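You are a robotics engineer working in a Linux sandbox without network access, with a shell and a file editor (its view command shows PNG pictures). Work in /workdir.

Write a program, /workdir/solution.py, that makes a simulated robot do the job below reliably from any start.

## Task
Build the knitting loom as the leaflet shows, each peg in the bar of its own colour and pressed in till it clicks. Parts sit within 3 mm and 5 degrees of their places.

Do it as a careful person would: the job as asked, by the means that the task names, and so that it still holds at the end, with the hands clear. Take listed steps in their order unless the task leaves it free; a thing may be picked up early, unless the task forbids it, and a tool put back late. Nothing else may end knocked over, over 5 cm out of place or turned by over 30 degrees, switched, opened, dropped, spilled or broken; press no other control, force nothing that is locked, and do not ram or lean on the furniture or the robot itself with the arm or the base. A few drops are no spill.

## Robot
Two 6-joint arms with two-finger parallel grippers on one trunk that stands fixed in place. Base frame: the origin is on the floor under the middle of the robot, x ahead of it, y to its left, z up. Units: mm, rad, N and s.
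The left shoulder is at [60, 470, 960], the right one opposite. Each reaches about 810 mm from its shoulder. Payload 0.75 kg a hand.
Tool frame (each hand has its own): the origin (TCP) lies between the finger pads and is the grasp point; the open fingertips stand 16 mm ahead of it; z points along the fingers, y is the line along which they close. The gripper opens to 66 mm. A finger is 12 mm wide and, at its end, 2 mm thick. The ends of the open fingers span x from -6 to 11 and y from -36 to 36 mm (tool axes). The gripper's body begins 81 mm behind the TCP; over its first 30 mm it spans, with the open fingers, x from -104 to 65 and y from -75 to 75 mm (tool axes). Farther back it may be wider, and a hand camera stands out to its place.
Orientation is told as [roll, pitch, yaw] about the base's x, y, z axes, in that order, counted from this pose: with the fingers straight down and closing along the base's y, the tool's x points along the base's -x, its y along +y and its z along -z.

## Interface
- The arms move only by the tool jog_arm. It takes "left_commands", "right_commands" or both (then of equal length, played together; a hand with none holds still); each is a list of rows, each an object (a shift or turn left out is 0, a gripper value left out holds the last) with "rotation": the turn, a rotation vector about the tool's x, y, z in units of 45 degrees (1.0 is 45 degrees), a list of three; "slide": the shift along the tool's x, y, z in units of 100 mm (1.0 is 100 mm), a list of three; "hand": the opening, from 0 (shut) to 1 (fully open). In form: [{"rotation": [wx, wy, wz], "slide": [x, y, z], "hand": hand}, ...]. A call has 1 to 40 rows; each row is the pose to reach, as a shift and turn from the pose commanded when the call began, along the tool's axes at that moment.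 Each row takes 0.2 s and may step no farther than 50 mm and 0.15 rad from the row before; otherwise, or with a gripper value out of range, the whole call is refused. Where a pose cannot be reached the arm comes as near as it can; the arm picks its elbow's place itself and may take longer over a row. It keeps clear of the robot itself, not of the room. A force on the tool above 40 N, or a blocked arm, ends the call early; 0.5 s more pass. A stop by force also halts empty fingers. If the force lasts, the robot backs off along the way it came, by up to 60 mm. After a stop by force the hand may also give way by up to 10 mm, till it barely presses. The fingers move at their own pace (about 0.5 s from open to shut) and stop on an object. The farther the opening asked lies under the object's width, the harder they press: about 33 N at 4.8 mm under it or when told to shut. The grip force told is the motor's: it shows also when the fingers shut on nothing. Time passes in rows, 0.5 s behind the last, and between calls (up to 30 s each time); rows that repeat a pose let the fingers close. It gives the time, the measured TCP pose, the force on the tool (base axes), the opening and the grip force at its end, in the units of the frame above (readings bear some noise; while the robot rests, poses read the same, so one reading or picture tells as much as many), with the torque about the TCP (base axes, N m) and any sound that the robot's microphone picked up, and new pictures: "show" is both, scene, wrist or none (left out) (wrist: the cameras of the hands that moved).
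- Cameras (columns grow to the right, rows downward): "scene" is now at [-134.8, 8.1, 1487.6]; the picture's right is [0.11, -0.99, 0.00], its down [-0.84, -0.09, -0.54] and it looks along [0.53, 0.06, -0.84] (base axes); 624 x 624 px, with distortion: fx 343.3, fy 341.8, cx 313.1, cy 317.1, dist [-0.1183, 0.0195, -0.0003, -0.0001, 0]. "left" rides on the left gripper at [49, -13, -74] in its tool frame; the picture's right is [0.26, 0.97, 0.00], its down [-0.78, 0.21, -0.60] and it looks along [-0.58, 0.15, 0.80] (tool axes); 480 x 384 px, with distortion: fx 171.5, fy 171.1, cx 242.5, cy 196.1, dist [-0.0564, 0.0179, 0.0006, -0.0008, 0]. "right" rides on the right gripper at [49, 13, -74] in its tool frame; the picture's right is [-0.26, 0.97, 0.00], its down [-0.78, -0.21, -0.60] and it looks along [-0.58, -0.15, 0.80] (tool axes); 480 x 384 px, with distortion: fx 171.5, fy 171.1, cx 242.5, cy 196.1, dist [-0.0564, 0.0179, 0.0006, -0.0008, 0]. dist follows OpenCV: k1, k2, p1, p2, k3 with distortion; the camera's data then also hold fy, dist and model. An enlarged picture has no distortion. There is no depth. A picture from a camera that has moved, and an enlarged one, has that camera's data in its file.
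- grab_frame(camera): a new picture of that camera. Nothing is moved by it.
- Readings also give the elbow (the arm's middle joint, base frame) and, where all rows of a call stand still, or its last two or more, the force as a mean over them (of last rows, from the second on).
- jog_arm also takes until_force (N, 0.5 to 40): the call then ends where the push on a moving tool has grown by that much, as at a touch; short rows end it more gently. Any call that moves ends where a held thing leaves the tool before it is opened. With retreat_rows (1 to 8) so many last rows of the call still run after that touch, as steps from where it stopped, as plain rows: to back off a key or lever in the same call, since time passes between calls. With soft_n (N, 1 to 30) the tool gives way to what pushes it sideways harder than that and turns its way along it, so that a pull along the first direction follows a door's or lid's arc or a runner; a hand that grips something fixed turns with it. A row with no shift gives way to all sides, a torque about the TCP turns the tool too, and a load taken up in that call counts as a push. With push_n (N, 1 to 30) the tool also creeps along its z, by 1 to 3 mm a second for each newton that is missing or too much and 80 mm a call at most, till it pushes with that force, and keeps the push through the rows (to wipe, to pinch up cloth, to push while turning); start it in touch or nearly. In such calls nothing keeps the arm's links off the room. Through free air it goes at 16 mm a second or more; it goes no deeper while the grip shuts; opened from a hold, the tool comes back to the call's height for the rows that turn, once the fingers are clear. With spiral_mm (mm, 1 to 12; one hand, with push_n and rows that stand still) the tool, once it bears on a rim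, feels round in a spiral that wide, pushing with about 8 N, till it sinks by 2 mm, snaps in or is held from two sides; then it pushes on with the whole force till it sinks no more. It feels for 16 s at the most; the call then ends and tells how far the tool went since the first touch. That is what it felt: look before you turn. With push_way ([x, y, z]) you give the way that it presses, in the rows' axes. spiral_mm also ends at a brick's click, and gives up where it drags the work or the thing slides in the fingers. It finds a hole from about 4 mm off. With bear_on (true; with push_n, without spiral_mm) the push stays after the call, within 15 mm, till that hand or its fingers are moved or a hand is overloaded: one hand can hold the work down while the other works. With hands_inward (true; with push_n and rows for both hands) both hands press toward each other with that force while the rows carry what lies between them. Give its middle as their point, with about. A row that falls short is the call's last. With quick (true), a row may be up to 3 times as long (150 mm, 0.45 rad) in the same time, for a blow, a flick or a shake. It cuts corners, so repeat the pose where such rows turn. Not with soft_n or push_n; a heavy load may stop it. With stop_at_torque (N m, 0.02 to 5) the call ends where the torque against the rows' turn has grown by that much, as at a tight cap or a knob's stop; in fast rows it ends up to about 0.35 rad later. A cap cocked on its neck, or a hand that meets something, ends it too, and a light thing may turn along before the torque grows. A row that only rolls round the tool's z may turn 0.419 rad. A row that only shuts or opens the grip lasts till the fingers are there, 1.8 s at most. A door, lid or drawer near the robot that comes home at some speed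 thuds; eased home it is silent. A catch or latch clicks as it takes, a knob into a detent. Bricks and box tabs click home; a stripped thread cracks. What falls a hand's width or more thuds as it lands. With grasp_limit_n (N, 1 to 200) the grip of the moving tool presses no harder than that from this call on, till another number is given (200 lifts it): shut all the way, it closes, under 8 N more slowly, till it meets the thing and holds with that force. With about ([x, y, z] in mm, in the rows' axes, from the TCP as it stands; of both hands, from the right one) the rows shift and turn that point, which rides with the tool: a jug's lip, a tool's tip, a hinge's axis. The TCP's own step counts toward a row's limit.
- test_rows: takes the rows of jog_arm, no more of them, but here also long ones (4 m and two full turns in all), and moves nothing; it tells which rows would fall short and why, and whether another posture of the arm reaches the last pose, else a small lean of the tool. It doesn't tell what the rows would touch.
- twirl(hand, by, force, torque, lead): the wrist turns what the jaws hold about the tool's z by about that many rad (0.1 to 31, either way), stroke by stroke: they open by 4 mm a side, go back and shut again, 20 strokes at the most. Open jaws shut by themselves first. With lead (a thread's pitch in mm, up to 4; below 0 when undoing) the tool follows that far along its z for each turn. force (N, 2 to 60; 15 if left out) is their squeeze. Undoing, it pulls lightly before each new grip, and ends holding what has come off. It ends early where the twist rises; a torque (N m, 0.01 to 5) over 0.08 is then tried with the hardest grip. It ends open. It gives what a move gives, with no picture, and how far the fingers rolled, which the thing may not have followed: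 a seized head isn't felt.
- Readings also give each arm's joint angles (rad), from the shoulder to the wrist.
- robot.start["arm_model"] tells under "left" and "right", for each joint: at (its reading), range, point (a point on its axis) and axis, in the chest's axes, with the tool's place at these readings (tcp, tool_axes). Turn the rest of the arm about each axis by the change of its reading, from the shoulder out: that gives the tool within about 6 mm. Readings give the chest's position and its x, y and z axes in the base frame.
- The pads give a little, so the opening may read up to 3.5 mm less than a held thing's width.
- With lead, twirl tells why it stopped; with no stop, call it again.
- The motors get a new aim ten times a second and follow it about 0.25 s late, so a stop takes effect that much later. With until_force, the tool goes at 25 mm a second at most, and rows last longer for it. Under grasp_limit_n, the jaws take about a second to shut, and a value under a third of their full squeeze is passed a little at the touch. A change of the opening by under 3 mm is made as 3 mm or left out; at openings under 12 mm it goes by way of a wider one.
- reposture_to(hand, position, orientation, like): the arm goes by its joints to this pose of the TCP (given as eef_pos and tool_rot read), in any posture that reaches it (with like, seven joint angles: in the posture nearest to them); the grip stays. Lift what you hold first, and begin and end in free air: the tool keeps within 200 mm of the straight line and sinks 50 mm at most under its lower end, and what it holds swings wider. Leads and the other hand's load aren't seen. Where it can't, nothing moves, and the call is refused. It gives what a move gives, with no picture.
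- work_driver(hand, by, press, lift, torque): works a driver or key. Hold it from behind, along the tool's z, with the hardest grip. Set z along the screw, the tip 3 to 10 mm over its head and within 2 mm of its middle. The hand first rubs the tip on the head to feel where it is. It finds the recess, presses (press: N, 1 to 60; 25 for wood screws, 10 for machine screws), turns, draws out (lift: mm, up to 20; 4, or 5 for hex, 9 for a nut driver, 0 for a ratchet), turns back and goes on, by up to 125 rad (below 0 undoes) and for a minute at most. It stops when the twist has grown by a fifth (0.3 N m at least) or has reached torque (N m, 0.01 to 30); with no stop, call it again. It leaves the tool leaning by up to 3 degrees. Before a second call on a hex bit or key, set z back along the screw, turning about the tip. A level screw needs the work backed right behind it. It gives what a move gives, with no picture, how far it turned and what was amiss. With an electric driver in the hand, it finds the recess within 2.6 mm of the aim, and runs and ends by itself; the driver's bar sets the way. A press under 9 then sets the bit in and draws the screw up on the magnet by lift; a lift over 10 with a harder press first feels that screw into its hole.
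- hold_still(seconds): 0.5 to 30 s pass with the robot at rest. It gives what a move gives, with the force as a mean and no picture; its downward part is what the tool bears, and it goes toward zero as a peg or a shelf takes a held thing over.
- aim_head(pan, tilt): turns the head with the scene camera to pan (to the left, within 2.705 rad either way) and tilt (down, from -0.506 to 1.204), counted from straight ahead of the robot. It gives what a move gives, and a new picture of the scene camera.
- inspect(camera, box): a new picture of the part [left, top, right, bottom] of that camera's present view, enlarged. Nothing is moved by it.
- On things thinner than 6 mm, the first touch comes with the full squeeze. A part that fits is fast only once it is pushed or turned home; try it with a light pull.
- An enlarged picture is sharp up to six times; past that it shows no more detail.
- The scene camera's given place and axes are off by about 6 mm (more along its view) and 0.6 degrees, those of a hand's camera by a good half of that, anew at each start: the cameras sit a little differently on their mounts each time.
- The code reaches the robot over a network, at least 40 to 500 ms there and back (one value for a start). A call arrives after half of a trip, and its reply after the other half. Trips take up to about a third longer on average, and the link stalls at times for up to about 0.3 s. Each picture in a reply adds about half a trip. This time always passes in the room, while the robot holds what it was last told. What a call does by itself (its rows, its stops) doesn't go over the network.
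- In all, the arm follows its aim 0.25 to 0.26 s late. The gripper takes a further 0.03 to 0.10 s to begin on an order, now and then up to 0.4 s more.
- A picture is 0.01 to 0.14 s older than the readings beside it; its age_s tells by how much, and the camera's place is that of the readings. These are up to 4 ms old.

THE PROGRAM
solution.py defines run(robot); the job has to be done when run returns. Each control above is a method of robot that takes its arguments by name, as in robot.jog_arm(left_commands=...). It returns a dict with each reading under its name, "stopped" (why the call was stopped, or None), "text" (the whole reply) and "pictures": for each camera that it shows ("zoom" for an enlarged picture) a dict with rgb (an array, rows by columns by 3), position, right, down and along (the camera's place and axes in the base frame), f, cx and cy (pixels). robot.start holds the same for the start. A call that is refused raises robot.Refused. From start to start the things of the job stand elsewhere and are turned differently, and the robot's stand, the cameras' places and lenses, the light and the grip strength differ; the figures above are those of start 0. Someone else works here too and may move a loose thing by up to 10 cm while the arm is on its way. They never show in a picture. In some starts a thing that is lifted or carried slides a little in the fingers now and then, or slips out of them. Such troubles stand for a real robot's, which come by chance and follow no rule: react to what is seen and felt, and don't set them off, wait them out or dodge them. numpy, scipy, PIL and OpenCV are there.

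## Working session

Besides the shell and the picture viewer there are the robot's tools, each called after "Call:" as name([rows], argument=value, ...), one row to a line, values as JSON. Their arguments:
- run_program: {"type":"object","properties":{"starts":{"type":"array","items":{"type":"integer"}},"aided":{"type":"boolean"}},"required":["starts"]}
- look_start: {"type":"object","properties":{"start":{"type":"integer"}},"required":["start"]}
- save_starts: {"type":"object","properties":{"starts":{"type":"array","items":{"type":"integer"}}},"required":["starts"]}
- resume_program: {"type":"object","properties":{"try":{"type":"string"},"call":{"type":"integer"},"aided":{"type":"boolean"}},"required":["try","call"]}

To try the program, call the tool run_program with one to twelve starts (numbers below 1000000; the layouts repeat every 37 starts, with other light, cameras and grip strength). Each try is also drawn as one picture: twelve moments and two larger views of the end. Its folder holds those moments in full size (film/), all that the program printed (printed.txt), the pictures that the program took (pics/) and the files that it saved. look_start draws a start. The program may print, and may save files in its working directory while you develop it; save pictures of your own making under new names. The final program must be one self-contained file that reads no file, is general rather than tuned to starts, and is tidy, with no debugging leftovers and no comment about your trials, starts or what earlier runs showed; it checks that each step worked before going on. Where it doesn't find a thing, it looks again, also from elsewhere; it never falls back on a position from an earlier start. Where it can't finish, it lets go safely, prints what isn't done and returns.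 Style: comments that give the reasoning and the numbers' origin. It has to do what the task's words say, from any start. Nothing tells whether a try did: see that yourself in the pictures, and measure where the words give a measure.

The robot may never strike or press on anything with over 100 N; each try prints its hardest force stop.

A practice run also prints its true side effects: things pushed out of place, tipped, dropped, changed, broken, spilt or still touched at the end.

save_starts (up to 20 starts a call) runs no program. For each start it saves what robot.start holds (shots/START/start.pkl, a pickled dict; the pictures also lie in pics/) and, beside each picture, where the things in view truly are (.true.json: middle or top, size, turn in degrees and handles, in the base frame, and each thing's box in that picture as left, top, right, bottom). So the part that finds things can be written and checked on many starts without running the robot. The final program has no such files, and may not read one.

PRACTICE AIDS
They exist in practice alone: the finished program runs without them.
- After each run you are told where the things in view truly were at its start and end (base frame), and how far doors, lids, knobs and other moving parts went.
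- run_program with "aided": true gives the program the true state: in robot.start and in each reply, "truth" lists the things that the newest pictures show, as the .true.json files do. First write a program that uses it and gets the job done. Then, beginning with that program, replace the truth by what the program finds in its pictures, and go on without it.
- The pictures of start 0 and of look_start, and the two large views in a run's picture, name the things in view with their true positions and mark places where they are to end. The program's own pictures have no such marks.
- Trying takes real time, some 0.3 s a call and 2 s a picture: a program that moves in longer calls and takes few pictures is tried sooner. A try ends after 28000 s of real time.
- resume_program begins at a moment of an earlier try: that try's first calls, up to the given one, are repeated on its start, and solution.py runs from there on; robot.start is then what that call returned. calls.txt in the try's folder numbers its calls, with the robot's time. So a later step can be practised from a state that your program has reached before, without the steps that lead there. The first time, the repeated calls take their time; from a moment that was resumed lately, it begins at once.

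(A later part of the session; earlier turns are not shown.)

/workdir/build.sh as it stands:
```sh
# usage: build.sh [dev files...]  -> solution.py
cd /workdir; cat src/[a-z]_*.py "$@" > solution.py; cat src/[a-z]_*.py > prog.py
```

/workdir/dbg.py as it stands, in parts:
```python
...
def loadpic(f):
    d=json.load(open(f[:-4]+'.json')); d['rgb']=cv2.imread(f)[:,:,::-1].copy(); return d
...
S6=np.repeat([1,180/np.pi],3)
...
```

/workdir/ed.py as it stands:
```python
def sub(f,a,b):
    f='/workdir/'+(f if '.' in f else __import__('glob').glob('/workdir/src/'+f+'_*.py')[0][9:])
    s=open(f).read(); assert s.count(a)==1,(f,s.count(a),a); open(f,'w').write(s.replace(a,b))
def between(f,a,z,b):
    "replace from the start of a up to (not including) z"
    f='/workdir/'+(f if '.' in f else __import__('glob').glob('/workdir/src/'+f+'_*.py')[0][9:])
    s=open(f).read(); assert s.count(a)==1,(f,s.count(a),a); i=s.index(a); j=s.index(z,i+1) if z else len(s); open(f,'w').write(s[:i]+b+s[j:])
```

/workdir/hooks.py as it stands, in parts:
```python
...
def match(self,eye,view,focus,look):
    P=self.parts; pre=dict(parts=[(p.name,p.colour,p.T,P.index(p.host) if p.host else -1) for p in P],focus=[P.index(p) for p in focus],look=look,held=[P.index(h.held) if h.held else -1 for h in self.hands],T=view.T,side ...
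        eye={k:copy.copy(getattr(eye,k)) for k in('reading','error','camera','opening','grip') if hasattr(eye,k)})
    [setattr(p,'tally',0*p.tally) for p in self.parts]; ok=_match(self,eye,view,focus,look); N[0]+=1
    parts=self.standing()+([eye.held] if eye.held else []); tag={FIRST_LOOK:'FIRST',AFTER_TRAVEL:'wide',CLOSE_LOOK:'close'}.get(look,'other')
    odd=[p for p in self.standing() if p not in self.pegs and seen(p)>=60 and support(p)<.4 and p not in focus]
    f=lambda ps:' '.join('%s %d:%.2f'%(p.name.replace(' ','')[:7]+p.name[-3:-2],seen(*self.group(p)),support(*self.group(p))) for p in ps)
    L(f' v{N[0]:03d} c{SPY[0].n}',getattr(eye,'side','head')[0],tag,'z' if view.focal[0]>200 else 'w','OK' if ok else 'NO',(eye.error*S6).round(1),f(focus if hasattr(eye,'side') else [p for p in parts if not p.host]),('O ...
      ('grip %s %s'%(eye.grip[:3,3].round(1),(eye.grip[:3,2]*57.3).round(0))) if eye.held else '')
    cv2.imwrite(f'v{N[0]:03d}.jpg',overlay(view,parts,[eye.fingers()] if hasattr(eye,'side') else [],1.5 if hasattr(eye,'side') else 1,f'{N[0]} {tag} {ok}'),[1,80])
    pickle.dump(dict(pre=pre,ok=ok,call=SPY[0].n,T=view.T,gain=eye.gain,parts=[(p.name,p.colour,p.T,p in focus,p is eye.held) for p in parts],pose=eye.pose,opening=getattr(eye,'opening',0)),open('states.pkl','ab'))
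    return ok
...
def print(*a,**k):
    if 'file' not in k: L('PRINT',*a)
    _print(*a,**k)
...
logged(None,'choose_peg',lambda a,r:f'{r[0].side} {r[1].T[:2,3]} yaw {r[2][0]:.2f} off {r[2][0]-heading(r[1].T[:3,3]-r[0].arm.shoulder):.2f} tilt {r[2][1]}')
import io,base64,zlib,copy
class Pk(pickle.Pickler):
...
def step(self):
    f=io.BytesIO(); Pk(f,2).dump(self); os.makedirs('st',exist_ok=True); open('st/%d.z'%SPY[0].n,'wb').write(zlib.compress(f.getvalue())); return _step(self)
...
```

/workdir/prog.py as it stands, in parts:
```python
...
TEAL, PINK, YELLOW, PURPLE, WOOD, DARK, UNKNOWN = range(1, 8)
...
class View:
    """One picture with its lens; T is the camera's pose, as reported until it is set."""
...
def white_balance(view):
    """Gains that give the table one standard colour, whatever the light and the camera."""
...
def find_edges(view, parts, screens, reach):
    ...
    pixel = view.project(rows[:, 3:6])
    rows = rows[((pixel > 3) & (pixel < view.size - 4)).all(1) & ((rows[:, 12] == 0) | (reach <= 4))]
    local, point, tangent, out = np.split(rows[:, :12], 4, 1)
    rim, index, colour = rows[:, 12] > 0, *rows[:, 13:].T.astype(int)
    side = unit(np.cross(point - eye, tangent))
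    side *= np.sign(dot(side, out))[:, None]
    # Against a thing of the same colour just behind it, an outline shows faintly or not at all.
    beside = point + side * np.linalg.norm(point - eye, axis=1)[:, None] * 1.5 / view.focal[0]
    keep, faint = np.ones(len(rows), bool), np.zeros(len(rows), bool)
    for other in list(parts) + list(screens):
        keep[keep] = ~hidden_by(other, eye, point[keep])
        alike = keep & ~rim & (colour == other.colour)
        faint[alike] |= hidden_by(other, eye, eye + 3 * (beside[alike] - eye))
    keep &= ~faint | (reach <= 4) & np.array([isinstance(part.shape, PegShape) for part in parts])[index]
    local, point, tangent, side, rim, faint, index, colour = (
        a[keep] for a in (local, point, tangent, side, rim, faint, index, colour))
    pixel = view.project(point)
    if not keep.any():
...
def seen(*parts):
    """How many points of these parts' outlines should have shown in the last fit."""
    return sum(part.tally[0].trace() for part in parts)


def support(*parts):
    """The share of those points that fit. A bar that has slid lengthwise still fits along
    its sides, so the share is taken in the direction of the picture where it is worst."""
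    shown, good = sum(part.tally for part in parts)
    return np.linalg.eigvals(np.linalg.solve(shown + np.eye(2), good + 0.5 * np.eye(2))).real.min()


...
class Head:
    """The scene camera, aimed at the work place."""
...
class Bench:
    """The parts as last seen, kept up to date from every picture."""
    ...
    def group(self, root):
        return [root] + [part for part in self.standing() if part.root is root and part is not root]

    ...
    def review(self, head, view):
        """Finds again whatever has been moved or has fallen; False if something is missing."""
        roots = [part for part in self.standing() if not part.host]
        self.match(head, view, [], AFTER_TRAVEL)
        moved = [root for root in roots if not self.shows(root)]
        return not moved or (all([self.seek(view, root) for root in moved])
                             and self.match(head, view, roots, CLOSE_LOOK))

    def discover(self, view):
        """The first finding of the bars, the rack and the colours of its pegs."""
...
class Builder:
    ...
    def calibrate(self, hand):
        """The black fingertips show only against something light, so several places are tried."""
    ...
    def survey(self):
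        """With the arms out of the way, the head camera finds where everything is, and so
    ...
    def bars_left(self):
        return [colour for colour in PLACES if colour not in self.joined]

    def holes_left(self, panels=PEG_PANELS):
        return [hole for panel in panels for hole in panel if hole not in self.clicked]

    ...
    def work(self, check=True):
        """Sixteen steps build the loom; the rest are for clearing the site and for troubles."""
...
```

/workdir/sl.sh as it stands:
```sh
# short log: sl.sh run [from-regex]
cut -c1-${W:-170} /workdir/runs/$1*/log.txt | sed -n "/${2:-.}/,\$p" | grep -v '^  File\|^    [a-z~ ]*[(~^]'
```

```bash
cd /workdir && W=200 sh sl.sh 030_start2 | head -30; ls runs/030_start2/pics | head; cat replay.py
```

```text
      find_fingers True [ 3.45  0.14 -4.29] gain [1.02 1.04 1.03] (0.7s)
      find_fingers True [-1.45  0.42 -0.47] gain [1.06 1.06 1.06] (0.7s)
survey c4 t5
      seek teal bar True 426.4 181.9 6.4 305:0.20 (0.7s)
      seek pink bar True 480.9 94.7 -2.3 308:0.32 (0.6s)
      seek yellow bar True 356.1 75.6 -88.0 307:0.35 (0.7s)
      seek purple bar True 618.2 161.3 -57.5 318:0.29 (0.7s)
      seek rack False 0.0 0.0 0.0 189:0.05 (2.5s)
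      seek teal bar True 428.8 182.5 6.4 308:0.25 (0.7s)
      seek pink bar True 483.8 95.4 -2.3 305:0.30 (1.4s)
      seek yellow bar True 358.3 76.2 -87.9 314:0.35 (0.9s)
      seek purple bar True 620.5 161.9 -57.4 312:0.36 (0.7s)
      seek rack False 0.0 0.0 0.0 190:0.01 (2.8s)
      seek teal bar True 424.3 181.1 6.5 308:0.20 (1.3s)
      seek pink bar True 478.7 94.0 -2.2 315:0.27 (1.3s)
      seek yellow bar True 354.2 74.8 -88.1 315:0.34 (1.4s)
      seek purple bar True 616.0 160.5 -57.2 315:0.32 (1.5s)
      seek rack False 0.0 0.0 0.0 189:0.05 (2.6s)
PRINT Looking again: cannot find all the parts.
survey c10 t19
      seek teal bar True 426.5 181.9 6.4 306:0.19 (1.1s)
      seek pink bar True 481.2 94.8 -2.3 308:0.40 (0.8s)
      seek yellow bar True 356.0 75.6 -88.0 308:0.35 (0.8s)
      seek purple bar True 618.4 161.4 -57.4 319:0.32 (0.7s)
      seek rack False 0.0 0.0 0.0 189:0.05 (3.3s)
      seek teal bar True 428.9 182.7 6.4 307:0.21 (0.8s)
      seek pink bar True 483.6 95.6 -2.3 305:0.33 (0.7s)
      seek yellow bar True 358.2 76.4 -87.8 315:0.35 (0.7s)
      seek purple bar True 620.5 162.2 -57.5 316:0.33 (0.7s)
      seek rack False 0.0 0.0 0.0 190:0.01 (3.4s)
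000_left.json
000_left.png
000_right.json
000_right.png
000_scene.json
000_scene.png
002_left.json
002_left.png
004_right.json
004_right.png
import sys,pickle,glob
exec(open('/workdir/prog.py').read()); exec(open('/workdir/dbg.py').read())
SH={c:bar_shape(c) for c in NAMES}; RK=rack_shape(); PG=PegShape()
def load(run):
    d=glob.glob('/workdir/runs/'+run+'*')[0] if not run.startswith('/') else run; S=[]; f=open(d+'/states.pkl','rb')
    while True:
        try: S.append(pickle.load(f))
        except EOFError: break
    calls=[int(l.split()[0]) for l in open(d+'/calls.txt') if l.split()[0].isdigit() and l.split()[3] in('grab_frame','inspect','aim_head')]
    pics=[p for p in sorted(glob.glob(d+'/pics/*.png'),key=lambda p:int(os.path.basename(p).split('_')[0])) if '/000_' not in p]
    m=dict(zip(calls[-len(pics):],pics))
    for s in S: s['pic']=m.get(s['call'])
    return S
def after(s):
    v=View(loadpic(s['pic']),s['gain']); v.T=s['T']; parts=[]
    for n,c,T,fo,held in s['parts']:
        p=Part(PG if 'peg' in n else SH[c] if 'bar' in n else RK,T); p.colour=c; p.focus,p.isheld=fo,held; parts.append(p)
    return v,parts,[Part(FingerShape(s['opening']),s['pose'])] if s['opening'] else []
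PAL=np.array([(128,128,128),(160,160,0),(200,120,255),(0,230,230),(200,0,130),(60,110,170),(0,0,0),(255,255,255)],np.uint8)
def lab(v,sc=1.5): return cv2.resize(PAL[v.labels],None,fx=sc,fy=sc,interpolation=cv2.INTER_NEAREST)
def before(s):
    q=s['pre']; b=Bench(); P=[]
    for n,c,T,h in q['parts']:
        p=Part(PG if 'peg' in n else SH[c] if 'bar' in n else RK,T); p.colour=c; P.append(p)
        if 'peg' in n: b.pegs.append(p)
        elif 'bar' in n: b.bars[c]=p
        else: b.rack=p
    for p,(n,c,T,h) in zip(P,q['parts']): p.host=P[h] if h>=0 else None
    for side,h in zip(('left','right'),q['held']):
        hand=Hand.__new__(Hand); hand.side=side; hand.held=P[h] if h>=0 else None; b.hands.append(hand)
    eye=b.hands[q['side']=='right'] if q['side'] else Head(None)
    eye.__dict__.update({k:(x.copy() if hasattr(x,'copy') else x) for k,x in q['eye'].items()})
    v=View(loadpic(s['pic']),s['gain']); v.T=q['T']
    return b,eye,v,[P[i] for i in q['focus']],q['look']
```

```bash
cd /workdir && grep -n "def seek" -A32 /tmp/src_026/e_bench.py | head -60; grep -n "def discover" -A25 /tmp/src_026/e_bench.py; ls shots | head -40; cat reg.py
```

```text
97:    def seek(self, view, root, centre, radius, screens=()):
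98-        """Searches the picture for a thing that is not where it was, and moves it there."""
99-        members, back = self.group(root), inverse(root.T)
100-        if root is self.rack:
101-            slots = [(back @ peg.T)[:2, 3] for peg in members[1:]]
102-            layers = [([WOOD, *NAMES], TABLE + RACK_HEIGHT, rectangle(RACK_LENGTH, RACK_WIDTH), 8)]
103-            layers += [(list(NAMES), TABLE + 48, discs(slots, 6), 4)] if slots else []
104-        else:
105-            layers = [([bar.colour], TABLE + 10, rectangle(BAR_LENGTH, BAR_WIDTH, back @ bar.T), 8)
106-                      for bar in members if bar not in self.pegs]
107-        size = BAR_LENGTH if len(members) == 1 and root is not self.rack else 240
108-        offsets, best = [back @ part.T for part in members], (GOOD, [part.T for part in members], False)
109-        for T in search(view, layers, size, centre, radius, heading(root.T[:3, 0])):
110-            for part, offset in zip(members, offsets):
111-                part.T = T @ offset
112-            fit(view, members, [Freedom(members, [8, 8, 3, 0.03, 0.03, 0.1])], (12, 8, 4, 2), screens)
113-            if root.seen >= 60 and root.support > best[0]:
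114-                level = flat(*root.T[:2, 3], heading(root.T[:3, 0]))
115-                best = root.support, [level @ offset for offset in offsets], True
116-        for part, T in zip(members, best[1]):
117-            part.T = T
118-        return best[2]
119-
120:    def seek_held(self, hand, view, grips):
121-        """Tries these poses of the held part in the fingers, and keeps the one that fits."""
122-        part, best = hand.held, (0.0, hand.grip)
123-        for grip in grips:
124-            part.T = hand.pose @ grip
125-            give = Freedom([part], [4, 1, 4, 0.08, 0.15, 0.08], hand.pose @ shift(PAD))
126-            fit(view, [part], [give], FIRST_LOOK[0][1:], [hand.fingers()])
127-            if part.shows and part.support > best[0]:
128-                best = part.support, inverse(hand.pose) @ part.T
129-            if best[0] > 0.85:
130-                break
131-        hand.grip = best[1]
132-        part.T = hand.pose @ hand.grip
133-
134-    def observe(self, hand, focus, close=None, look=AFTER_TRAVEL):
135-        """Finds the parts in focus, and the one in the hand, in the hand's camera: in an
136-        enlarged picture about the points close, after a wide one where that is needed."""
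137-        focus = list(focus) + ([hand.held] if hand.held else [])
138-        if close is not None and self.match(hand, hand.look(close), focus, CLOSE_LOOK):
139-            return
140-        view = hand.look()
141-        if not (self.match(hand, view, focus, look) or self.match(hand, view, focus, FIRST_LOOK)):
142-            missing = {part.root for part in focus if not part.shows}
143-            for root in missing - {hand.held}:
144-                self.seek(view, root, root.middle, 140, [hand.fingers()])
145-            if hand.held in missing:
146-                self.seek_held(hand, view, [about_pads(turn([0, swivel, 0])) @ hand.grip
147-                                            for swivel in (0, -0.25, 0.25, -0.5, 0.5)])
148-            if not self.match(hand, view, focus, AFTER_TRAVEL):
149-                raise Trouble("cannot make out the " + " and the ".join(
150-                    part.name for part in focus if not part.shows))
151-        if close is not None:
152-            self.match(hand, hand.look(close), focus, CLOSE_LOOK)
154:    def discover(self, view):
155-        """The first finding of the bars, the rack and the colours of its pegs."""
156-        self.bars = {colour: Part(bar_shape(colour), flat(0, 0, 0)) for colour in NAMES}
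157-        self.rack = Part(rack_shape(), flat(0, 0, 0))
158-        self.pegs = [Part(PegShape(), self.rack.T @ slot, self.rack) for slot in SLOTS]
159-        if not all(self.seek(view, part, *WORK_PLACE) for part in self.parts if not part.host):
160-            return False
161-        head = np.array([[(x, y, z) for x in (-3, 0, 3) for y in (-3, 0, 3) for z in (36, 42, 47)]])
162-        for peg in self.pegs:
163-            labels = view.labels_at(view.project(apply(peg.T, head)))
164-            peg.colour = max(NAMES, key=lambda colour: (labels == colour).sum())
165-        return [sum(peg.colour == colour for peg in self.pegs) for colour in NAMES] == [4, 4, 2, 2]
166-
167-    def map_table(self, view):
168-        """How far each spot of the table is from its edge, the leaflet or another toy. Bare
169-        table has the table's colour and no sharp edges, but for the parts and their shadows."""
170-        x, y = np.meshgrid(np.arange(150, 800, 4.0), np.arange(-250, 450, 4.0), indexing="ij")
171-        spots, smooth = np.dstack([x, y, 0 * x + TABLE]), cv2.GaussianBlur(view.image, (0, 0), 1.2)
172-        slope = cv2.dilate(np.hypot(*np.gradient(smooth.mean(2))), np.ones((5, 5)))
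173-        red, green, blue, slope = cv2.split(cv2.remap(
174-            np.dstack([smooth, slope]), view.project(spots).astype(np.float32), None, cv2.INTER_LINEAR))
175-        covered = np.any([hidden_by(part, view.T[:3, 3], spots.reshape(-1, 3)) for part in self.parts], 0)
176-        from_parts = 4 * cv2.distanceTransform(np.uint8(~covered).reshape(x.shape), cv2.DIST_L2, 5)
177-        plain = (np.maximum(abs(red - green), abs(blue - 0.87 * green)) < 0.12 * green) & (green > 50)
178-        bare = np.uint8((plain | (from_parts < 13)) & ((slope < 5) | (from_parts < 28)))
179-        patches = cv2.connectedComponents(bare, connectivity=4)[1]
0
1
10
11
12
13
14
15
16
17
18
19
2
3
4
5
6
7
8
9
# regression of match() on recorded pictures: reg.py RUNPREFIX EVERY
exec(open('/workdir/replay.py').read())
from multiprocessing import Pool
cv2.setNumThreads(1)
def one(a):
    run,i,s=a
    b,eye,v,focus,look=before(s); t=time.time(); ok=b.match(eye,v,focus,look); t=time.time()-t
    kind=[('held ' if p is eye.held else '')+p.name.split()[-1]+(' z' if 'zoom' in s['pic'] else ' w') for p in focus]
    out=[(k,seen(*b.group(p)),support(*b.group(p)),run[-10:],i+1,p.name) for k,p in zip(kind,focus)]
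    fp=[]
    if ok:   # the same part pushed 4 mm aside must not pass
        parts=b.standing()+([eye.held] if eye.held else [])
        for k,p in zip(kind,focus):
            T=p.T; p.T=shift(3,3,0)@T; fit(v,parts,[Freedom([p],[.01]*6)],(2,),[eye.fingers()]); fp.append((k,support(p) if seen(p)>=20 else 0)); p.T=T
    return out,fp,t
jobs=[]
for d in sorted(glob.glob('/workdir/runs/'+sys.argv[1]+'*')):
    S=load(d); jobs+=[(d,i,s) for i,s in enumerate(S) if s['pre']['side'] and i%int(sys.argv[2])==0]
R=Pool(2).map(one,jobs)
rows=[r for o,_,_ in R for r in o]; fps=[r for _,f,_ in R for r in f]; print('time',np.mean([t for _,_,t in R]))
for k in sorted({r[0] for r in rows}):
    a=np.array([r[1:3] for r in rows if r[0]==k]); print(k.ljust(12),len(a),'seen',np.percentile(a[:,0],[0,5,50]),'support',np.percentile(a[:,1],[0,2,10,50]),'false',np.percentile([f[1] for f in fps if f[0]==k]+[0],[50,95,100]))
print(*['%s %d %.2f %s:%d %s'%r for r in sorted(rows,key=lambda r:r[2])[:10]],sep='\n')
```

```bash
cd /workdir && python3 - <<'E'
from ed import *
sub('c',"    keep, faint = np.ones(len(rows), bool), np.zeros(len(rows), bool)\n","    keep, faint = colour != UNKNOWN, np.zeros(len(rows), bool)\n")
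E
sh build.sh dbg.py hooks.py; cat > disc.py <<'E'
# offline first survey on recorded pictures
exec(open('/workdir/replay.py').read())
from multiprocessing import Pool
cv2.setNumThreads(1)
def one(d):
    pics=sorted(glob.glob(d+'/pics/*.png'),key=lambda p:int(os.path.basename(p).split('_')[0]))
    i=[k for k,p in enumerate(pics) if 'scene' in p and '/000_' not in p][0]
    h=Head(None); h.wide=View(loadpic(pics[i])); h.gain=white_balance(h.wide); v=View(loadpic(pics[i+1]),h.gain)
    b=Bench(); t=time.time(); ok=b.discover(v); ok2=ok and b.review(h,v)
    return '%s %s %s %.1fs '%(d[-11:],ok,ok2,time.time()-t)+' '.join('%d:%.2f'%(seen(*b.group(p)),support(*b.group(p))) for p in b.parts if not p.host)+' pegs '+' '.join('%.1f'%support(p) for p in b.pegs)+' '+str((h.error*S6).round(1))
print(*Pool(2).map(one,sorted(sum([glob.glob('/workdir/runs/'+a+'*') for a in sys.argv[1:]],[]))),sep='\n')
E
python3 disc.py 025 026 030
```

```text
/025_start1 True True 5.7s 317:0.84 313:0.99 322:1.00 324:1.00 1752:0.96 pegs 0.8 1.0 1.0 1.0 1.0 0.9 0.9 1.0 0.8 1.0 1.0 1.0 [ 3.4  0.3 -6.  -0.3  0.5  0. ]
/025_start2 True True 6.3s 309:0.80 311:0.95 320:0.99 312:0.97 1738:0.92 pegs 0.7 0.6 1.0 0.9 1.0 1.0 1.0 0.9 0.9 0.9 0.9 1.0 [ 2.1  0.9 -2.4 -0.4  0.  -0.2]
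/025_start3 True True 4.8s 315:0.99 314:0.99 320:1.00 320:0.99 1773:0.97 pegs 0.9 0.8 1.0 0.9 1.0 1.0 1.0 1.0 1.0 1.0 1.0 0.9 [ 0.1  0.2  1.3 -0.2  0.6 -0.1]
/025_start4 True True 5.7s 313:0.99 317:0.96 319:0.97 323:0.98 1736:0.92 pegs 0.7 0.7 1.0 0.9 1.0 0.9 1.0 1.0 0.8 1.0 0.9 1.0 [-0.1 -0.1  1.7  0.  -0.3  0. ]
/025_start5 True True 6.2s 314:0.96 306:0.99 321:0.85 324:0.99 1732:0.91 pegs 0.7 0.7 0.9 0.8 1.0 0.8 0.9 1.0 0.8 1.0 1.0 1.0 [-3.1 -0.1  7.3 -0.6  0.4 -0.1]
/025_start6 True True 4.7s 314:0.99 316:0.93 322:0.99 321:0.98 1746:0.93 pegs 0.7 0.6 1.0 0.9 1.0 1.0 1.0 1.0 0.9 1.0 1.0 1.0 [-2.7 -0.3  7.2  0.3  0.2  0.1]
/025_start7 True True 4.1s 305:0.96 311:0.96 322:1.00 325:1.00 1770:0.95 pegs 0.9 0.8 1.0 1.0 1.0 1.0 0.9 1.0 0.8 0.9 1.0 1.0 [ 2.1  0.4 -4.2  0.3  0.2 -0. ]
/025_start8 True True 5.1s 313:0.99 312:0.91 324:0.99 319:0.98 1719:0.92 pegs 0.7 0.6 1.0 0.9 1.0 1.0 1.0 1.0 0.9 0.9 1.0 1.0 [ 1.9  0.5 -4.3  0.2  0.5 -0.3]
026_start10 True True 5.6s 313:0.99 308:0.87 321:0.97 321:1.00 1732:0.93 pegs 0.9 0.9 0.9 0.8 1.0 1.0 0.9 0.9 0.7 0.9 1.0 1.0 [ 1.1  0.2 -3.4  0.1  0.1 -0.4]
026_start11 True True 4.6s 311:0.99 308:0.91 318:0.99 325:1.00 1745:0.88 pegs 0.7 0.8 0.9 0.7 1.0 0.9 0.9 0.9 0.6 0.8 1.0 1.0 [-1.2  0.   4.5 -0.4  0.5 -0.2]
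026_start12 True True 5.0s 308:0.79 311:0.86 320:0.99 322:0.96 1706:0.91 pegs 0.8 0.8 0.9 0.9 1.0 0.8 1.0 0.9 0.9 0.9 0.9 0.9 [ 2.5  0.8 -4.5 -0.3  0.4 -0.4]
026_start13 True True 5.3s 311:0.85 311:0.96 322:0.99 322:1.00 1757:0.93 pegs 0.7 0.7 1.0 0.9 1.0 1.0 1.0 1.0 0.9 1.0 1.0 1.0 [-1.3  0.   3.4 -0.1 -0.1 -0.1]
026_start14 True True 5.9s 311:0.99 314:0.96 320:0.91 307:0.98 1771:0.90 pegs 0.8 0.7 0.9 0.8 1.0 0.9 0.9 0.8 0.8 0.9 1.0 1.0 [-0.6  0.2  2.5 -0.  -0.1 -0.2]
026_start15 True True 5.3s 312:0.99 311:0.89 322:0.99 306:0.99 1751:0.91 pegs 0.8 0.7 0.8 0.9 1.0 0.9 1.0 0.8 0.8 1.0 1.0 1.0 [ 3.4  0.1 -4.9  0.3  0.6  0.3]
026_start16 True True 4.5s 314:0.98 311:0.98 319:0.97 312:0.98 1758:0.88 pegs 0.8 0.7 0.9 0.7 1.0 0.9 0.9 0.8 0.7 0.9 1.0 1.0 [-1.9 -0.1  5.   0.2  0.2  0. ]
026_start18 True True 5.9s 310:0.99 315:0.98 321:1.00 313:0.99 1719:0.96 pegs 0.8 0.8 0.9 0.9 1.0 0.9 1.0 1.0 1.0 1.0 1.0 1.0 [0.1 0.  1.3 0.2 0.2 0. ]
026_start19 True True 5.1s 308:0.97 318:0.93 322:1.00 325:0.96 1751:0.94 pegs 0.8 0.6 1.0 0.9 1.0 1.0 1.0 1.0 1.0 1.0 1.0 1.0 [-6.2 -0.7 13.   0.  -0.3  0.2]
/026_start2 True True 4.7s 311:0.78 309:0.95 319:0.99 311:0.95 1735:0.92 pegs 0.7 0.7 1.0 0.9 1.0 1.0 1.0 0.9 0.8 0.8 1.0 0.9 [ 2.3  0.9 -2.4 -0.4  0.  -0.1]
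/026_start5 True True 5.4s 314:0.96 307:0.99 321:0.91 324:0.98 1732:0.92 pegs 0.7 0.8 0.9 0.8 1.0 0.8 1.0 1.0 0.9 0.9 1.0 1.0 [-3.1 -0.1  7.3 -0.6  0.4 -0.1]
/026_start9 True True 5.1s 310:0.98 313:0.99 320:0.99 305:0.99 1713:0.93 pegs 0.7 0.7 1.0 0.9 1.0 1.0 0.9 1.0 0.9 1.0 1.0 1.0 [ 2.4  0.6 -4.7 -0.2  0.3 -0.2]
030_start11 True True 5.0s 310:0.99 309:0.91 318:0.98 325:0.98 1749:0.88 pegs 0.8 0.8 0.8 0.7 1.0 0.9 0.9 0.9 0.6 0.8 1.0 1.0 [-1.2  0.   4.3 -0.4  0.5 -0.2]
030_start12 True True 4.7s 308:0.79 311:0.86 321:0.98 323:0.96 1705:0.92 pegs 0.8 0.9 0.9 0.9 1.0 0.8 1.0 0.9 0.9 0.9 0.9 0.9 [ 2.5  0.8 -4.4 -0.3  0.4 -0.4]
030_start14 True True 5.2s 313:0.99 315:0.95 320:0.92 309:0.98 1772:0.90 pegs 0.8 0.7 0.9 0.8 1.0 0.9 1.0 0.8 0.8 0.9 1.0 1.0 [-0.7  0.2  2.6 -0.  -0.1 -0.2]
/030_start2 True True 5.2s 310:0.79 311:0.96 319:0.99 310:0.96 1729:0.93 pegs 0.7 0.8 0.9 0.9 1.0 1.0 0.9 0.9 0.9 0.9 1.0 1.0 [ 2.3  0.8 -2.4 -0.4  0.  -0.1]
```

```bash
cd /workdir && python3 - <<'E'
from ed import *
between('g','    def work(self, check=True):','    def give_up','''    def work(self, check=True):
        """Sixteen steps build the loom; the rest are for clearing the site and for troubles.
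        Eight troubles in a row mean that trying again is of no use."""
        in_a_row = 0
        for _ in range(50):
            try:
                for hand in self.hands:
                    if not hand.calibrated:
                        self.calibrate(hand)
                if check:
                    self.survey()
                    if not self.bars_left() and not self.holes_left():
                        return True
                check, self.bench.doubt, in_a_row = self.step(), 0.0, 0
            except self.troubles as trouble:
                print(f"Looking again: {trouble}.")
                check, self.bench.doubt, in_a_row = True, 2.0, in_a_row + 1
                for hand in self.hands:
                    hand.located = False
                if in_a_row == 8:
                    break
        return False

''')
E
sh build.sh dbg.py hooks.py
```

```text
(no output)
```

Call:
run_program(starts=[2,12], aided=true)

```text
start 2: the program ran to its end; ended at 15 s after 8 calls; force stops 0; side effects: none; picture: runs/031_start2/film.png
truly, at the start (base frame, mm): loom bar middle [425.0, 167.0, 749.0], turned 6.0 degrees; loom bar middle [479.0, 81.0, 749.0], turned -3.0 degrees; loom bar middle [357.0, 63.0, 749.0], turned 91.0 degrees; loom bar middle [615.0, 146.0, 749.0], turned 123.0 degrees; loom peg middle [447.0, -72.0, 770.0], turned 72.0 degrees; loom peg middle [550.0, -105.0, 770.0], turned 72.0 degrees; loom peg middle [425.0, -25.0, 770.0], turned 72.0 degrees; loom peg middle [528.0, -58.0, 770.0], turned 72.0 degrees; loom peg middle [493.0, -47.0, 770.0], turned 72.0 degrees; loom peg middle [596.0, -80.0, 770.0], turned 72.0 degrees; loom peg middle [516.0, -94.0, 770.0], turned 72.0 degrees; loom peg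 middle [584.0, -117.0, 770.0], turned 72.0 degrees; loom peg middle [459.0, -36.0, 770.0], turned 72.0 degrees; loom peg middle [482.0, -83.0, 770.0], turned 72.0 degrees; loom peg middle [562.0, -69.0, 770.0], turned 72.0 degrees; loom peg middle [413.0, -61.0, 770.0], turned 72.0 degrees
truly, at the end (base frame, mm): loom bar middle [425.0, 167.0, 749.0], turned 6.0 degrees; loom bar middle [479.0, 81.0, 749.0], turned -3.0 degrees; loom bar middle [357.0, 63.0, 749.0], turned 91.0 degrees; loom bar middle [615.0, 146.0, 749.0], turned 123.0 degrees; loom peg middle [447.0, -72.0, 770.0], turned 72.0 degrees; loom peg middle [550.0, -105.0, 770.0], turned 72.0 degrees; loom peg middle [425.0, -25.0, 770.0], turned 72.0 degrees; loom peg middle [528.0, -58.0, 770.0], turned 72.0 degrees; loom peg middle [493.0, -47.0, 770.0], turned 72.0 degrees; loom peg middle [596.0, -80.0, 770.0], turned 72.0 degrees; loom peg middle [516.0, -94.0, 770.0], turned 72.0 degrees; loom peg middle [584.0, -117.0, 770.0], turned 72.0 degrees; loom peg middle [459.0, -36.0, 770.0], turned 72.0 degrees; loom peg middle [482.0, -83.0, 770.0], turned 72.0 degrees; loom peg middle [562.0, -69.0, 770.0], turned 72.0 degrees; loom peg middle [413.0, -61.0, 770.0], turned 72.0 degrees
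TypeError: 'module' object is not callable. Did you mean: 'copy.copy(...)'?

start 12: the program ran to its end; ended at 22 s after 11 calls; force stops 0; side effects: none; picture: runs/031_start12/film.png
truly, at the start (base frame, mm): loom bar middle [462.0, 144.0, 749.0], turned 1.0 degrees; loom bar middle [433.0, 75.0, 749.0], turned 26.0 degrees; loom bar middle [326.0, 46.0, 749.0], turned 76.0 degrees; loom bar middle [617.0, 112.0, 749.0], turned 114.0 degrees; loom peg middle [441.0, -72.0, 770.0], turned 79.0 degrees; loom peg middle [413.0, -28.0, 770.0], turned 79.0 degrees; loom peg middle [519.0, -49.0, 770.0], turned 79.0 degrees; loom peg middle [484.0, -42.0, 770.0], turned 79.0 degrees; loom peg middle [512.0, -86.0, 770.0], turned 79.0 degrees; loom peg middle [583.0, -100.0, 770.0], turned 79.0 degrees; loom peg middle [448.0, -35.0, 770.0], turned 79.0 degrees; loom peg middle [477.0, -79.0, 770.0], turned 79.0 degrees; loom peg middle [406.0, -66.0, 770.0], turned 79.0 degrees; loom leaflet middle [492.0, 325.0, 873.0], turned 6.0 degrees; peg holder middle [498.0, -64.0, 750.0], turned -11.0 degrees
truly, at the end (base frame, mm): loom bar middle [462.0, 144.0, 749.0], turned 1.0 degrees; loom bar middle [433.0, 75.0, 749.0], turned 26.0 degrees; loom bar middle [326.0, 46.0, 749.0], turned 76.0 degrees; loom bar middle [617.0, 112.0, 749.0], turned 114.0 degrees; loom peg middle [441.0, -72.0, 770.0], turned 79.0 degrees; loom peg middle [547.0, -93.0, 770.0], turned 79.0 degrees; loom peg middle [413.0, -28.0, 770.0], turned 79.0 degrees; loom peg middle [519.0, -49.0, 770.0], turned 79.0 degrees; loom peg middle [484.0, -42.0, 770.0], turned 79.0 degrees; loom peg middle [590.0, -62.0, 770.0], turned 79.0 degrees; loom peg middle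 [512.0, -86.0, 770.0], turned 79.0 degrees; loom peg middle [583.0, -100.0, 770.0], turned 79.0 degrees; loom peg middle [448.0, -35.0, 770.0], turned 79.0 degrees; loom peg middle [477.0, -79.0, 770.0], turned 79.0 degrees; loom peg middle [554.0, -55.0, 770.0], turned 79.0 degrees; loom peg middle [406.0, -66.0, 770.0], turned 79.0 degrees
TypeError: 'module' object is not callable. Did you mean: 'copy.copy(...)'?
```

```bash
cd /workdir && sed -i 's/^import io,base64,zlib,copy/import io,base64,zlib/; s/copy\.copy(getattr/copy(getattr/' hooks.py && sh build.sh dbg.py hooks.py
```

```text
(no output)
```

Call:
run_program(starts=[2,12], aided=true)

```text
start 2: the program ran to its end; ended at 797 s after 474 calls; force stops 0; side effects: none; picture: runs/032_start2/film.png
truly, at the start (base frame, mm): loom bar middle [425.0, 167.0, 749.0], turned 6.0 degrees; loom bar middle [479.0, 81.0, 749.0], turned -3.0 degrees; loom bar middle [357.0, 63.0, 749.0], turned 91.0 degrees; loom bar middle [615.0, 146.0, 749.0], turned 123.0 degrees; loom peg middle [447.0, -72.0, 770.0], turned 72.0 degrees; loom peg middle [550.0, -105.0, 770.0], turned 72.0 degrees; loom peg middle [425.0, -25.0, 770.0], turned 72.0 degrees; loom peg middle [528.0, -58.0, 770.0], turned 72.0 degrees; loom peg middle [493.0, -47.0, 770.0], turned 72.0 degrees; loom peg middle [596.0, -80.0, 770.0], turned 72.0 degrees; loom peg middle [516.0, -94.0, 770.0], turned 72.0 degrees; loom peg middle [584.0, -117.0, 770.0], turned 72.0 degrees; loom peg middle [459.0, -36.0, 770.0], turned 72.0 degrees; loom peg middle [482.0, -83.0, 770.0], turned 72.0 degrees; loom peg middle [562.0, -69.0, 770.0], turned 72.0 degrees; loom peg middle [413.0, -61.0, 770.0], turned 72.0 degrees
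truly, at the end (base frame, mm): loom bar middle [342.0, 129.0, 749.0], turned 2.0 degrees; loom bar middle [346.0, 39.0, 749.0], turned 2.0 degrees; loom bar middle [299.0, 83.0, 749.0], turned 93.0 degrees; loom bar middle [389.0, 86.0, 749.0], turned 93.0 degrees; loom peg middle [387.0, 131.0, 768.0], turned 38.0 degrees; loom peg middle [357.0, 130.0, 768.0], turned 72.0 degrees; loom peg middle [391.0, 41.0, 768.0], turned 78.0 degrees; loom peg middle [301.0, 38.0, 768.0], turned 97.0 degrees; loom peg middle [297.0, 128.0, 768.0], turned 85.0 degrees; loom peg middle [327.0, 129.0, 768.0], turned 108.0 degrees; loom peg middle [331.0, 39.0, 768.0], turned 103.0 degrees; loom peg middle [361.0, 40.0, 768.0], turned 87.0 degrees; loom peg middle [298.0, 98.0, 768.0], turned 91.0 degrees; loom peg middle [300.0, 68.0, 768.0], turned 112.0 degrees; loom peg middle [388.0, 101.0, 768.0], turned 82.0 degrees; loom peg middle [390.0, 71.0, 768.0], turned 81.0 degrees
Looking again: cannot make out the teal bar.
The loom is built: four bars joined and twelve pegs clicked in.

start 12: the program ran to its end; ended at 1691 s after 1045 calls; force stops 0; side effects: none; picture: runs/032_start12/film.png
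truly, at the start (base frame, mm): loom bar middle [462.0, 144.0, 749.0], turned 1.0 degrees; loom bar middle [433.0, 75.0, 749.0], turned 26.0 degrees; loom bar middle [326.0, 46.0, 749.0], turned 76.0 degrees; loom bar middle [617.0, 112.0, 749.0], turned 114.0 degrees; loom peg middle [441.0, -72.0, 770.0], turned 79.0 degrees; loom peg middle [413.0, -28.0, 770.0], turned 79.0 degrees; loom peg middle [519.0, -49.0, 770.0], turned 79.0 degrees; loom peg middle [484.0, -42.0, 770.0], turned 79.0 degrees; loom peg middle [512.0, -86.0, 770.0], turned 79.0 degrees; loom peg middle [583.0, -100.0, 770.0], turned 79.0 degrees; loom peg middle [448.0, -35.0, 770.0], turned 79.0 degrees; loom peg middle [477.0, -79.0, 770.0], turned 79.0 degrees; loom peg middle [406.0, -66.0, 770.0], turned 79.0 degrees; loom leaflet middle [492.0, 325.0, 873.0], turned 6.0 degrees; peg holder middle [498.0, -64.0, 750.0], turned -11.0 degrees
truly, at the end (base frame, mm): loom bar middle [350.0, 118.0, 749.0], turned 2.0 degrees; loom bar middle [353.0, 29.0, 749.0], turned 2.0 degrees; loom bar middle [306.0, 72.0, 749.0], turned -88.0 degrees; loom bar middle [397.0, 75.0, 749.0], turned 92.0 degrees; loom peg middle [365.0, 119.0, 768.0], turned 76.0 degrees; loom peg middle [305.0, 117.0, 768.0], turned 124.0 degrees; loom peg middle [308.0, 27.0, 768.0], turned 90.0 degrees; loom peg middle [398.0, 30.0, 768.0], turned 92.0 degrees; loom peg middle [395.0, 120.0, 768.0], turned 108.0 degrees; loom peg middle [335.0, 118.0, 768.0], turned 103.0 degrees; loom peg middle [368.0, 29.0, 768.0], turned 99.0 degrees; loom peg middle [338.0, 28.0, 768.0], turned 122.0 degrees; loom peg middle [306.0, 87.0, 768.0], turned 100.0 degrees; loom peg middle [307.0, 57.0, 768.0], turned 114.0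 degrees; loom peg middle [396.0, 90.0, 768.0], turned 99.0 degrees; loom peg middle [397.0, 60.0, 768.0], turned 108.0 degrees
Looking again: the yellow bar does not go into its place.
The loom is built: four bars joined and twelve pegs clicked in.
```

```bash
cd /workdir; W=150 sh sl.sh 032_start12 | grep -v '^ v\|miss \|TEXT\|press ' | head -90
```

```text
      find_fingers False [0. 0. 0.] gain [1. 1. 1.] (0.8s)
      find_fingers True [-2.71  1.81 -3.57] gain [0.98 1.05 1.12] (0.9s)
      find_fingers True [-2.45  0.3   2.04] gain [0.84 0.9  0.94] (1.0s)
survey c7 t11
      seek teal bar True 475.6 157.0 2.0 300:0.23 (0.6s)
      seek pink bar True 445.7 85.6 26.8 313:0.23 (0.7s)
      seek yellow bar True 337.1 55.9 76.8 307:0.35 (0.7s)
      seek purple bar True 632.7 125.0 -66.1 323:0.31 (0.6s)
      seek rack True 509.7 -53.4 -10.3 191:0.10 (1.8s)
      choose_site 352.0 88.0 0.0 (0.4s)
      check_bars [] 65.81 42.88 72.47 149.65 
pick_bar c9 t12 yellow bar
      choose_bar_grasp left [-3.  0. 20.] z[ 0.  0. -1.] y[-0. -1.  0.] True strain 0.0 
      locate [13.8 19.   3.5 -0.5  3.3 -2.3] (3.3s)
      seek_held 208:0.96 [ 1.1   0.23 17.59] x[57.3   0.47  0.58] z[  0.59  -0.56 -57.29] w18.9 
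      choose_aside 328.0 -44.0 75.7 (0.3s)
lay_bar c21 t38 left
survey c30 t52
      check_bars [] 65.74 42.91 97.26 149.63 
pick_bar c33 t59 teal bar
      choose_bar_grasp left [ 3.  0. 20.] z[ 0.  0. -1.] y[0. 1. 0.] True strain 0.0 
      seek_held 216:0.99 [ 2.82  0.08 19.25] x[-57.3   -0.43  -0.06] z[  0.07  -0.31 -57.3 ] w19.6 
lay_bar c43 t76 left
survey c52 t89
      check_bars [1] 1.50 74.42 176.60 243.89 
pick_bar c55 t95 yellow bar
      choose_bar_grasp right [ 3.  0. 20.] z[ 0.  0. -1.] y[0. 1. 0.] True strain 0.0 
      locate [11.9  8.6  1.2  1.3  1.7  1.6] (3.7s)
      seek_held 200:0.83 [ 1.76 -0.45 18.88] x[-57.3   -0.11  -0.61] z[  0.6    1.57 -57.28] w18.9 
      choose_aside 352.0 -56.0 126.9 (0.3s)
lay_bar c67 t115 right
survey c76 t131
      check_bars [1] 1.22 74.80 150.91 244.03 
pick_bar c80 t138 pink bar
      choose_bar_grasp left [ 2.51  0.   20.96] z[ 0.15  0.   -0.99] y[0. 1. 0.] True strain 0.4 
      seek_held 200:0.99 [ 7.47 -0.   20.01] x[-56.55  -0.3    9.24] z[ -9.24   0.17 -56.55] w18.9 
lay_bar c90 t155 left
survey c101 t172
      check_bars [1, 2] 1.18 1.18 98.29 251.35 
pick_bar c105 t178 yellow bar
      choose_bar_grasp right [-10.07   0.    21.53] z[ 0.3   0.   -0.96] y[0. 1. 0.] True strain 0.0 
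      seek_held 215:0.97 [-4.54  0.02 22.53] x[-54.73   0.27  16.98] z[-16.98  -0.15 -54.73] w19.3 
lay_bar c115 t196 right
PRINT Looking again: the yellow bar does not go into its place.
survey c158 t260
      check_bars [1] 1.58 3.74 444.11 252.17 
      choose_aside 352.0 -80.0 -25.4 
lay_bar c163 t267 right
      locate [ 9.4  7.6 -1.6 -0.6  1.9  1.4] (2.8s)
survey c174 t287
      check_bars [1] 1.34 3.75 114.86 252.12 
pick_bar c178 t292 pink bar
      choose_bar_grasp left [ 3.  0. 20.] z[ 0.  0. -1.] y[0. 1. 0.] True strain 0.0 
      locate [12.1 18.3  2.7  0.   3.  -2.3] (2.8s)
      seek_held 203:0.99 [ 4.15 -0.02 17.71] x[-57.3   -0.42   0.05] z[ -0.05   0.18 -57.3 ] w18.9 
lay_bar c190 t313 left
survey c206 t335
      check_bars [1] 1.33 1.68 110.74 250.49 
pick_bar c210 t341 pink bar
      choose_bar_grasp left [ 3.  0. 20.] z[ 0.  0. -1.] y[0. 1. 0.] True strain 0.0 
      seek_held 202:0.99 [ 3.5  -0.04 18.28] x[-57.3   -0.44   0.07] z[ -0.07   0.31 -57.3 ] w18.9 
lay_bar c220 t358 left
survey c231 t375
      check_bars [1] 1.48 1.77 111.46 250.81 
pick_bar c235 t381 pink bar
      choose_bar_grasp left [ 3.  0. 20.] z[ 0.  0. -1.] y[0. 1. 0.] True strain 0.0 
      seek_held 205:0.99 [ 3.57  0.01 18.84] x[-57.3   -0.11   0.29] z[ -0.29  -0.05 -57.3 ] w18.9 
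lay_bar c245 t398 left
survey c268 t431
      check_bars [1] 1.70 2.09 112.41 251.14 
pick_bar c272 t436 pink bar
      choose_bar_grasp left [ 3.  0. 20.] z[ 0.  0. -1.] y[0. 1. 0.] True strain 0.0 
      seek_held 203:0.99 [ 4.24  0.04 17.66] x[-57.3   -0.51   0.06] z[ -0.06  -0.17 -57.3 ] w18.9 
lay_bar c282 t454 left
survey c293 t470
      check_bars [1] 1.95 1.42 111.25 250.77 
pick_bar c297 t476 pink bar
      choose_bar_grasp left [ 3.  0. 20.] z[ 0.  0. -1.] y[0. 1. 0.] True strain 0.0 
      seek_held 203:0.98 [ 4.06  0.02 18.27] x[-57.3   -0.55   0.07] z[ -0.07  -0.06 -57.3 ] w18.9 
lay_bar c307 t493 left
survey c321 t512
      check_bars [1] 2.19 1.44 111.76 250.95 
pick_bar c325 t518 pink bar
      choose_bar_grasp left [ 3.  0. 20.] z[ 0.  0. -1.] y[0. 1. 0.] True strain 0.0 
      seek_held 203:0.99 [ 3.04  0.03 17.38] x[-57.3   -0.19  -0.04] z[  0.04  -0.22 -57.3 ] w18.9 
lay_bar c335 t535 left
survey c348 t555
      check_bars [1] 2.48 1.95 112.17 251.09 
pick_bar c352 t561 pink bar
      choose_bar_grasp left [ 3.  0. 20.] z[ 0.  0. -1.] y[0. 1. 0.] True strain 0.0 
```

```bash
cd /workdir && W=150 sh sl.sh 032_start2 | grep -v '^ v\|miss \|TEXT\|press \|_peg c\|choose_peg' | head -70; tail -1 runs/032_*/log.txt
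```

```text
      find_fingers True [ 3.45  0.14 -4.29] gain [1.02 1.04 1.03] (0.8s)
      find_fingers True [-1.45  0.42 -0.47] gain [1.07 1.05 1.06] (1.1s)
survey c4 t5
      seek teal bar True 426.4 181.9 6.5 306:0.20 (0.7s)
      seek pink bar True 480.9 94.7 -2.3 308:0.32 (0.6s)
      seek yellow bar True 356.1 75.6 -88.0 307:0.35 (0.6s)
      seek purple bar True 618.2 161.3 -57.5 318:0.29 (0.7s)
      seek rack True 507.2 -56.0 -17.5 191:0.07 (1.9s)
      choose_site 340.0 88.0 0.0 (0.4s)
      check_bars [] 68.43 23.93 100.27 181.77 
pick_bar c6 t6 yellow bar
      choose_bar_grasp left [ 3.  0. 20.] z[ 0.  0. -1.] y[0. 1. 0.] True strain 0.0 
      locate [ 2.9 11.8  0.1  1.3 -2.8 -5.3] (3.3s)
      seek_held 215:0.98 [ 2.57  0.03 17.69] x[-57.3    0.11  -0.16] z[  0.16  -1.13 -57.29] w18.9 
      choose_aside 532.0 184.0 -62.5 (0.3s)
lay_bar c18 t32 left
survey c27 t46
      check_bars [] 68.28 23.96 136.24 181.64 
pick_bar c30 t52 teal bar
      choose_bar_grasp left [ 3.  0. 20.] z[ 0.  0. -1.] y[0. 1. 0.] True strain 0.0 
PRINT Looking again: cannot make out the teal bar.
survey c33 t59
      seek teal bar True 347.2 217.6 6.4 298:0.13 (0.7s)
      check_bars [] 89.49 80.05 148.81 204.68 
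pick_bar c36 t65 teal bar
      choose_bar_grasp left [ 3.  0. 20.] z[ 0.  0. -1.] y[0. 1. 0.] True strain 0.0 
      locate [ 3.2 13.2 -0.2  1.4 -2.7 -6. ] (2.6s)
      seek_held 222:0.99 [ 2.72 -0.14 19.9 ] x[-57.3  -0.1  -0.7] z[  0.7    0.56 -57.29] w18.9 
lay_bar c48 t85 left
survey c57 t98
      check_bars [1] 0.80 90.07 148.07 178.84 
pick_bar c60 t103 pink bar
      choose_bar_grasp left [ 1.93  0.   21.53] z[ 0.3   0.   -0.96] y[0. 1. 0.] True strain 0.4 
      seek_held 214:0.93 [ 6.4  -0.1  17.54] x[-54.74   0.26  16.95] z[-16.95   0.2  -54.74] w18.7 
lay_bar c72 t124 left
survey c83 t141
      check_bars [1, 2] 1.10 1.24 259.36 257.02 
pick_bar c87 t146 yellow bar
      choose_bar_grasp left [ 2.51  0.   20.96] z[ 0.15  0.   -0.99] y[0. 1. 0.] True strain 0.3 
      seek_held 223:0.91 [ 5.19 -0.1  18.75] x[-56.67   0.14   8.5 ] z[ -8.5   -0.14 -56.67] w18.7 
lay_bar c97 t164 left
survey c110 t182
      check_bars [1, 2, 3] 0.98 1.37 0.15 256.75 
pick_bar c114 t188 purple bar
      choose_bar_grasp left [-10.78   0.    21.71] z[ 0.43  0.   -0.9 ] y[0. 1. 0.] True strain 1.5 
      seek_held 211:0.90 [-4.29  1.24 24.35] x[-51.77   1.1   24.54] z[-24.57  -2.28 -51.72] w19.4 
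lay_bar c126 t209 left
survey c153 t247
      check_bars [1, 2, 3, 4] 3.54 0.27 0.31 0.11 
   KEYS {'heard': 'snap'}
      locate [ 3.9 12.9 -2.6 -2.   0.   1.8] (3.1s)
survey c471 t792
      check_pegs 0.0/0.78 -0.2/0.92 0.1/0.87 -0.3/0.78 -0.1/0.71 -0.2/0.68 -0.1/0.81 -0.1/0.84 -0.4/0.96 -0.4/0.96 -0.2/0.95 -0.2/0.81 
PRINT The loom is built: four bars joined and twelve pegs clicked in.
END calls 474 clock 796.0 real 1469tail: option used in invalid context -- 1
```

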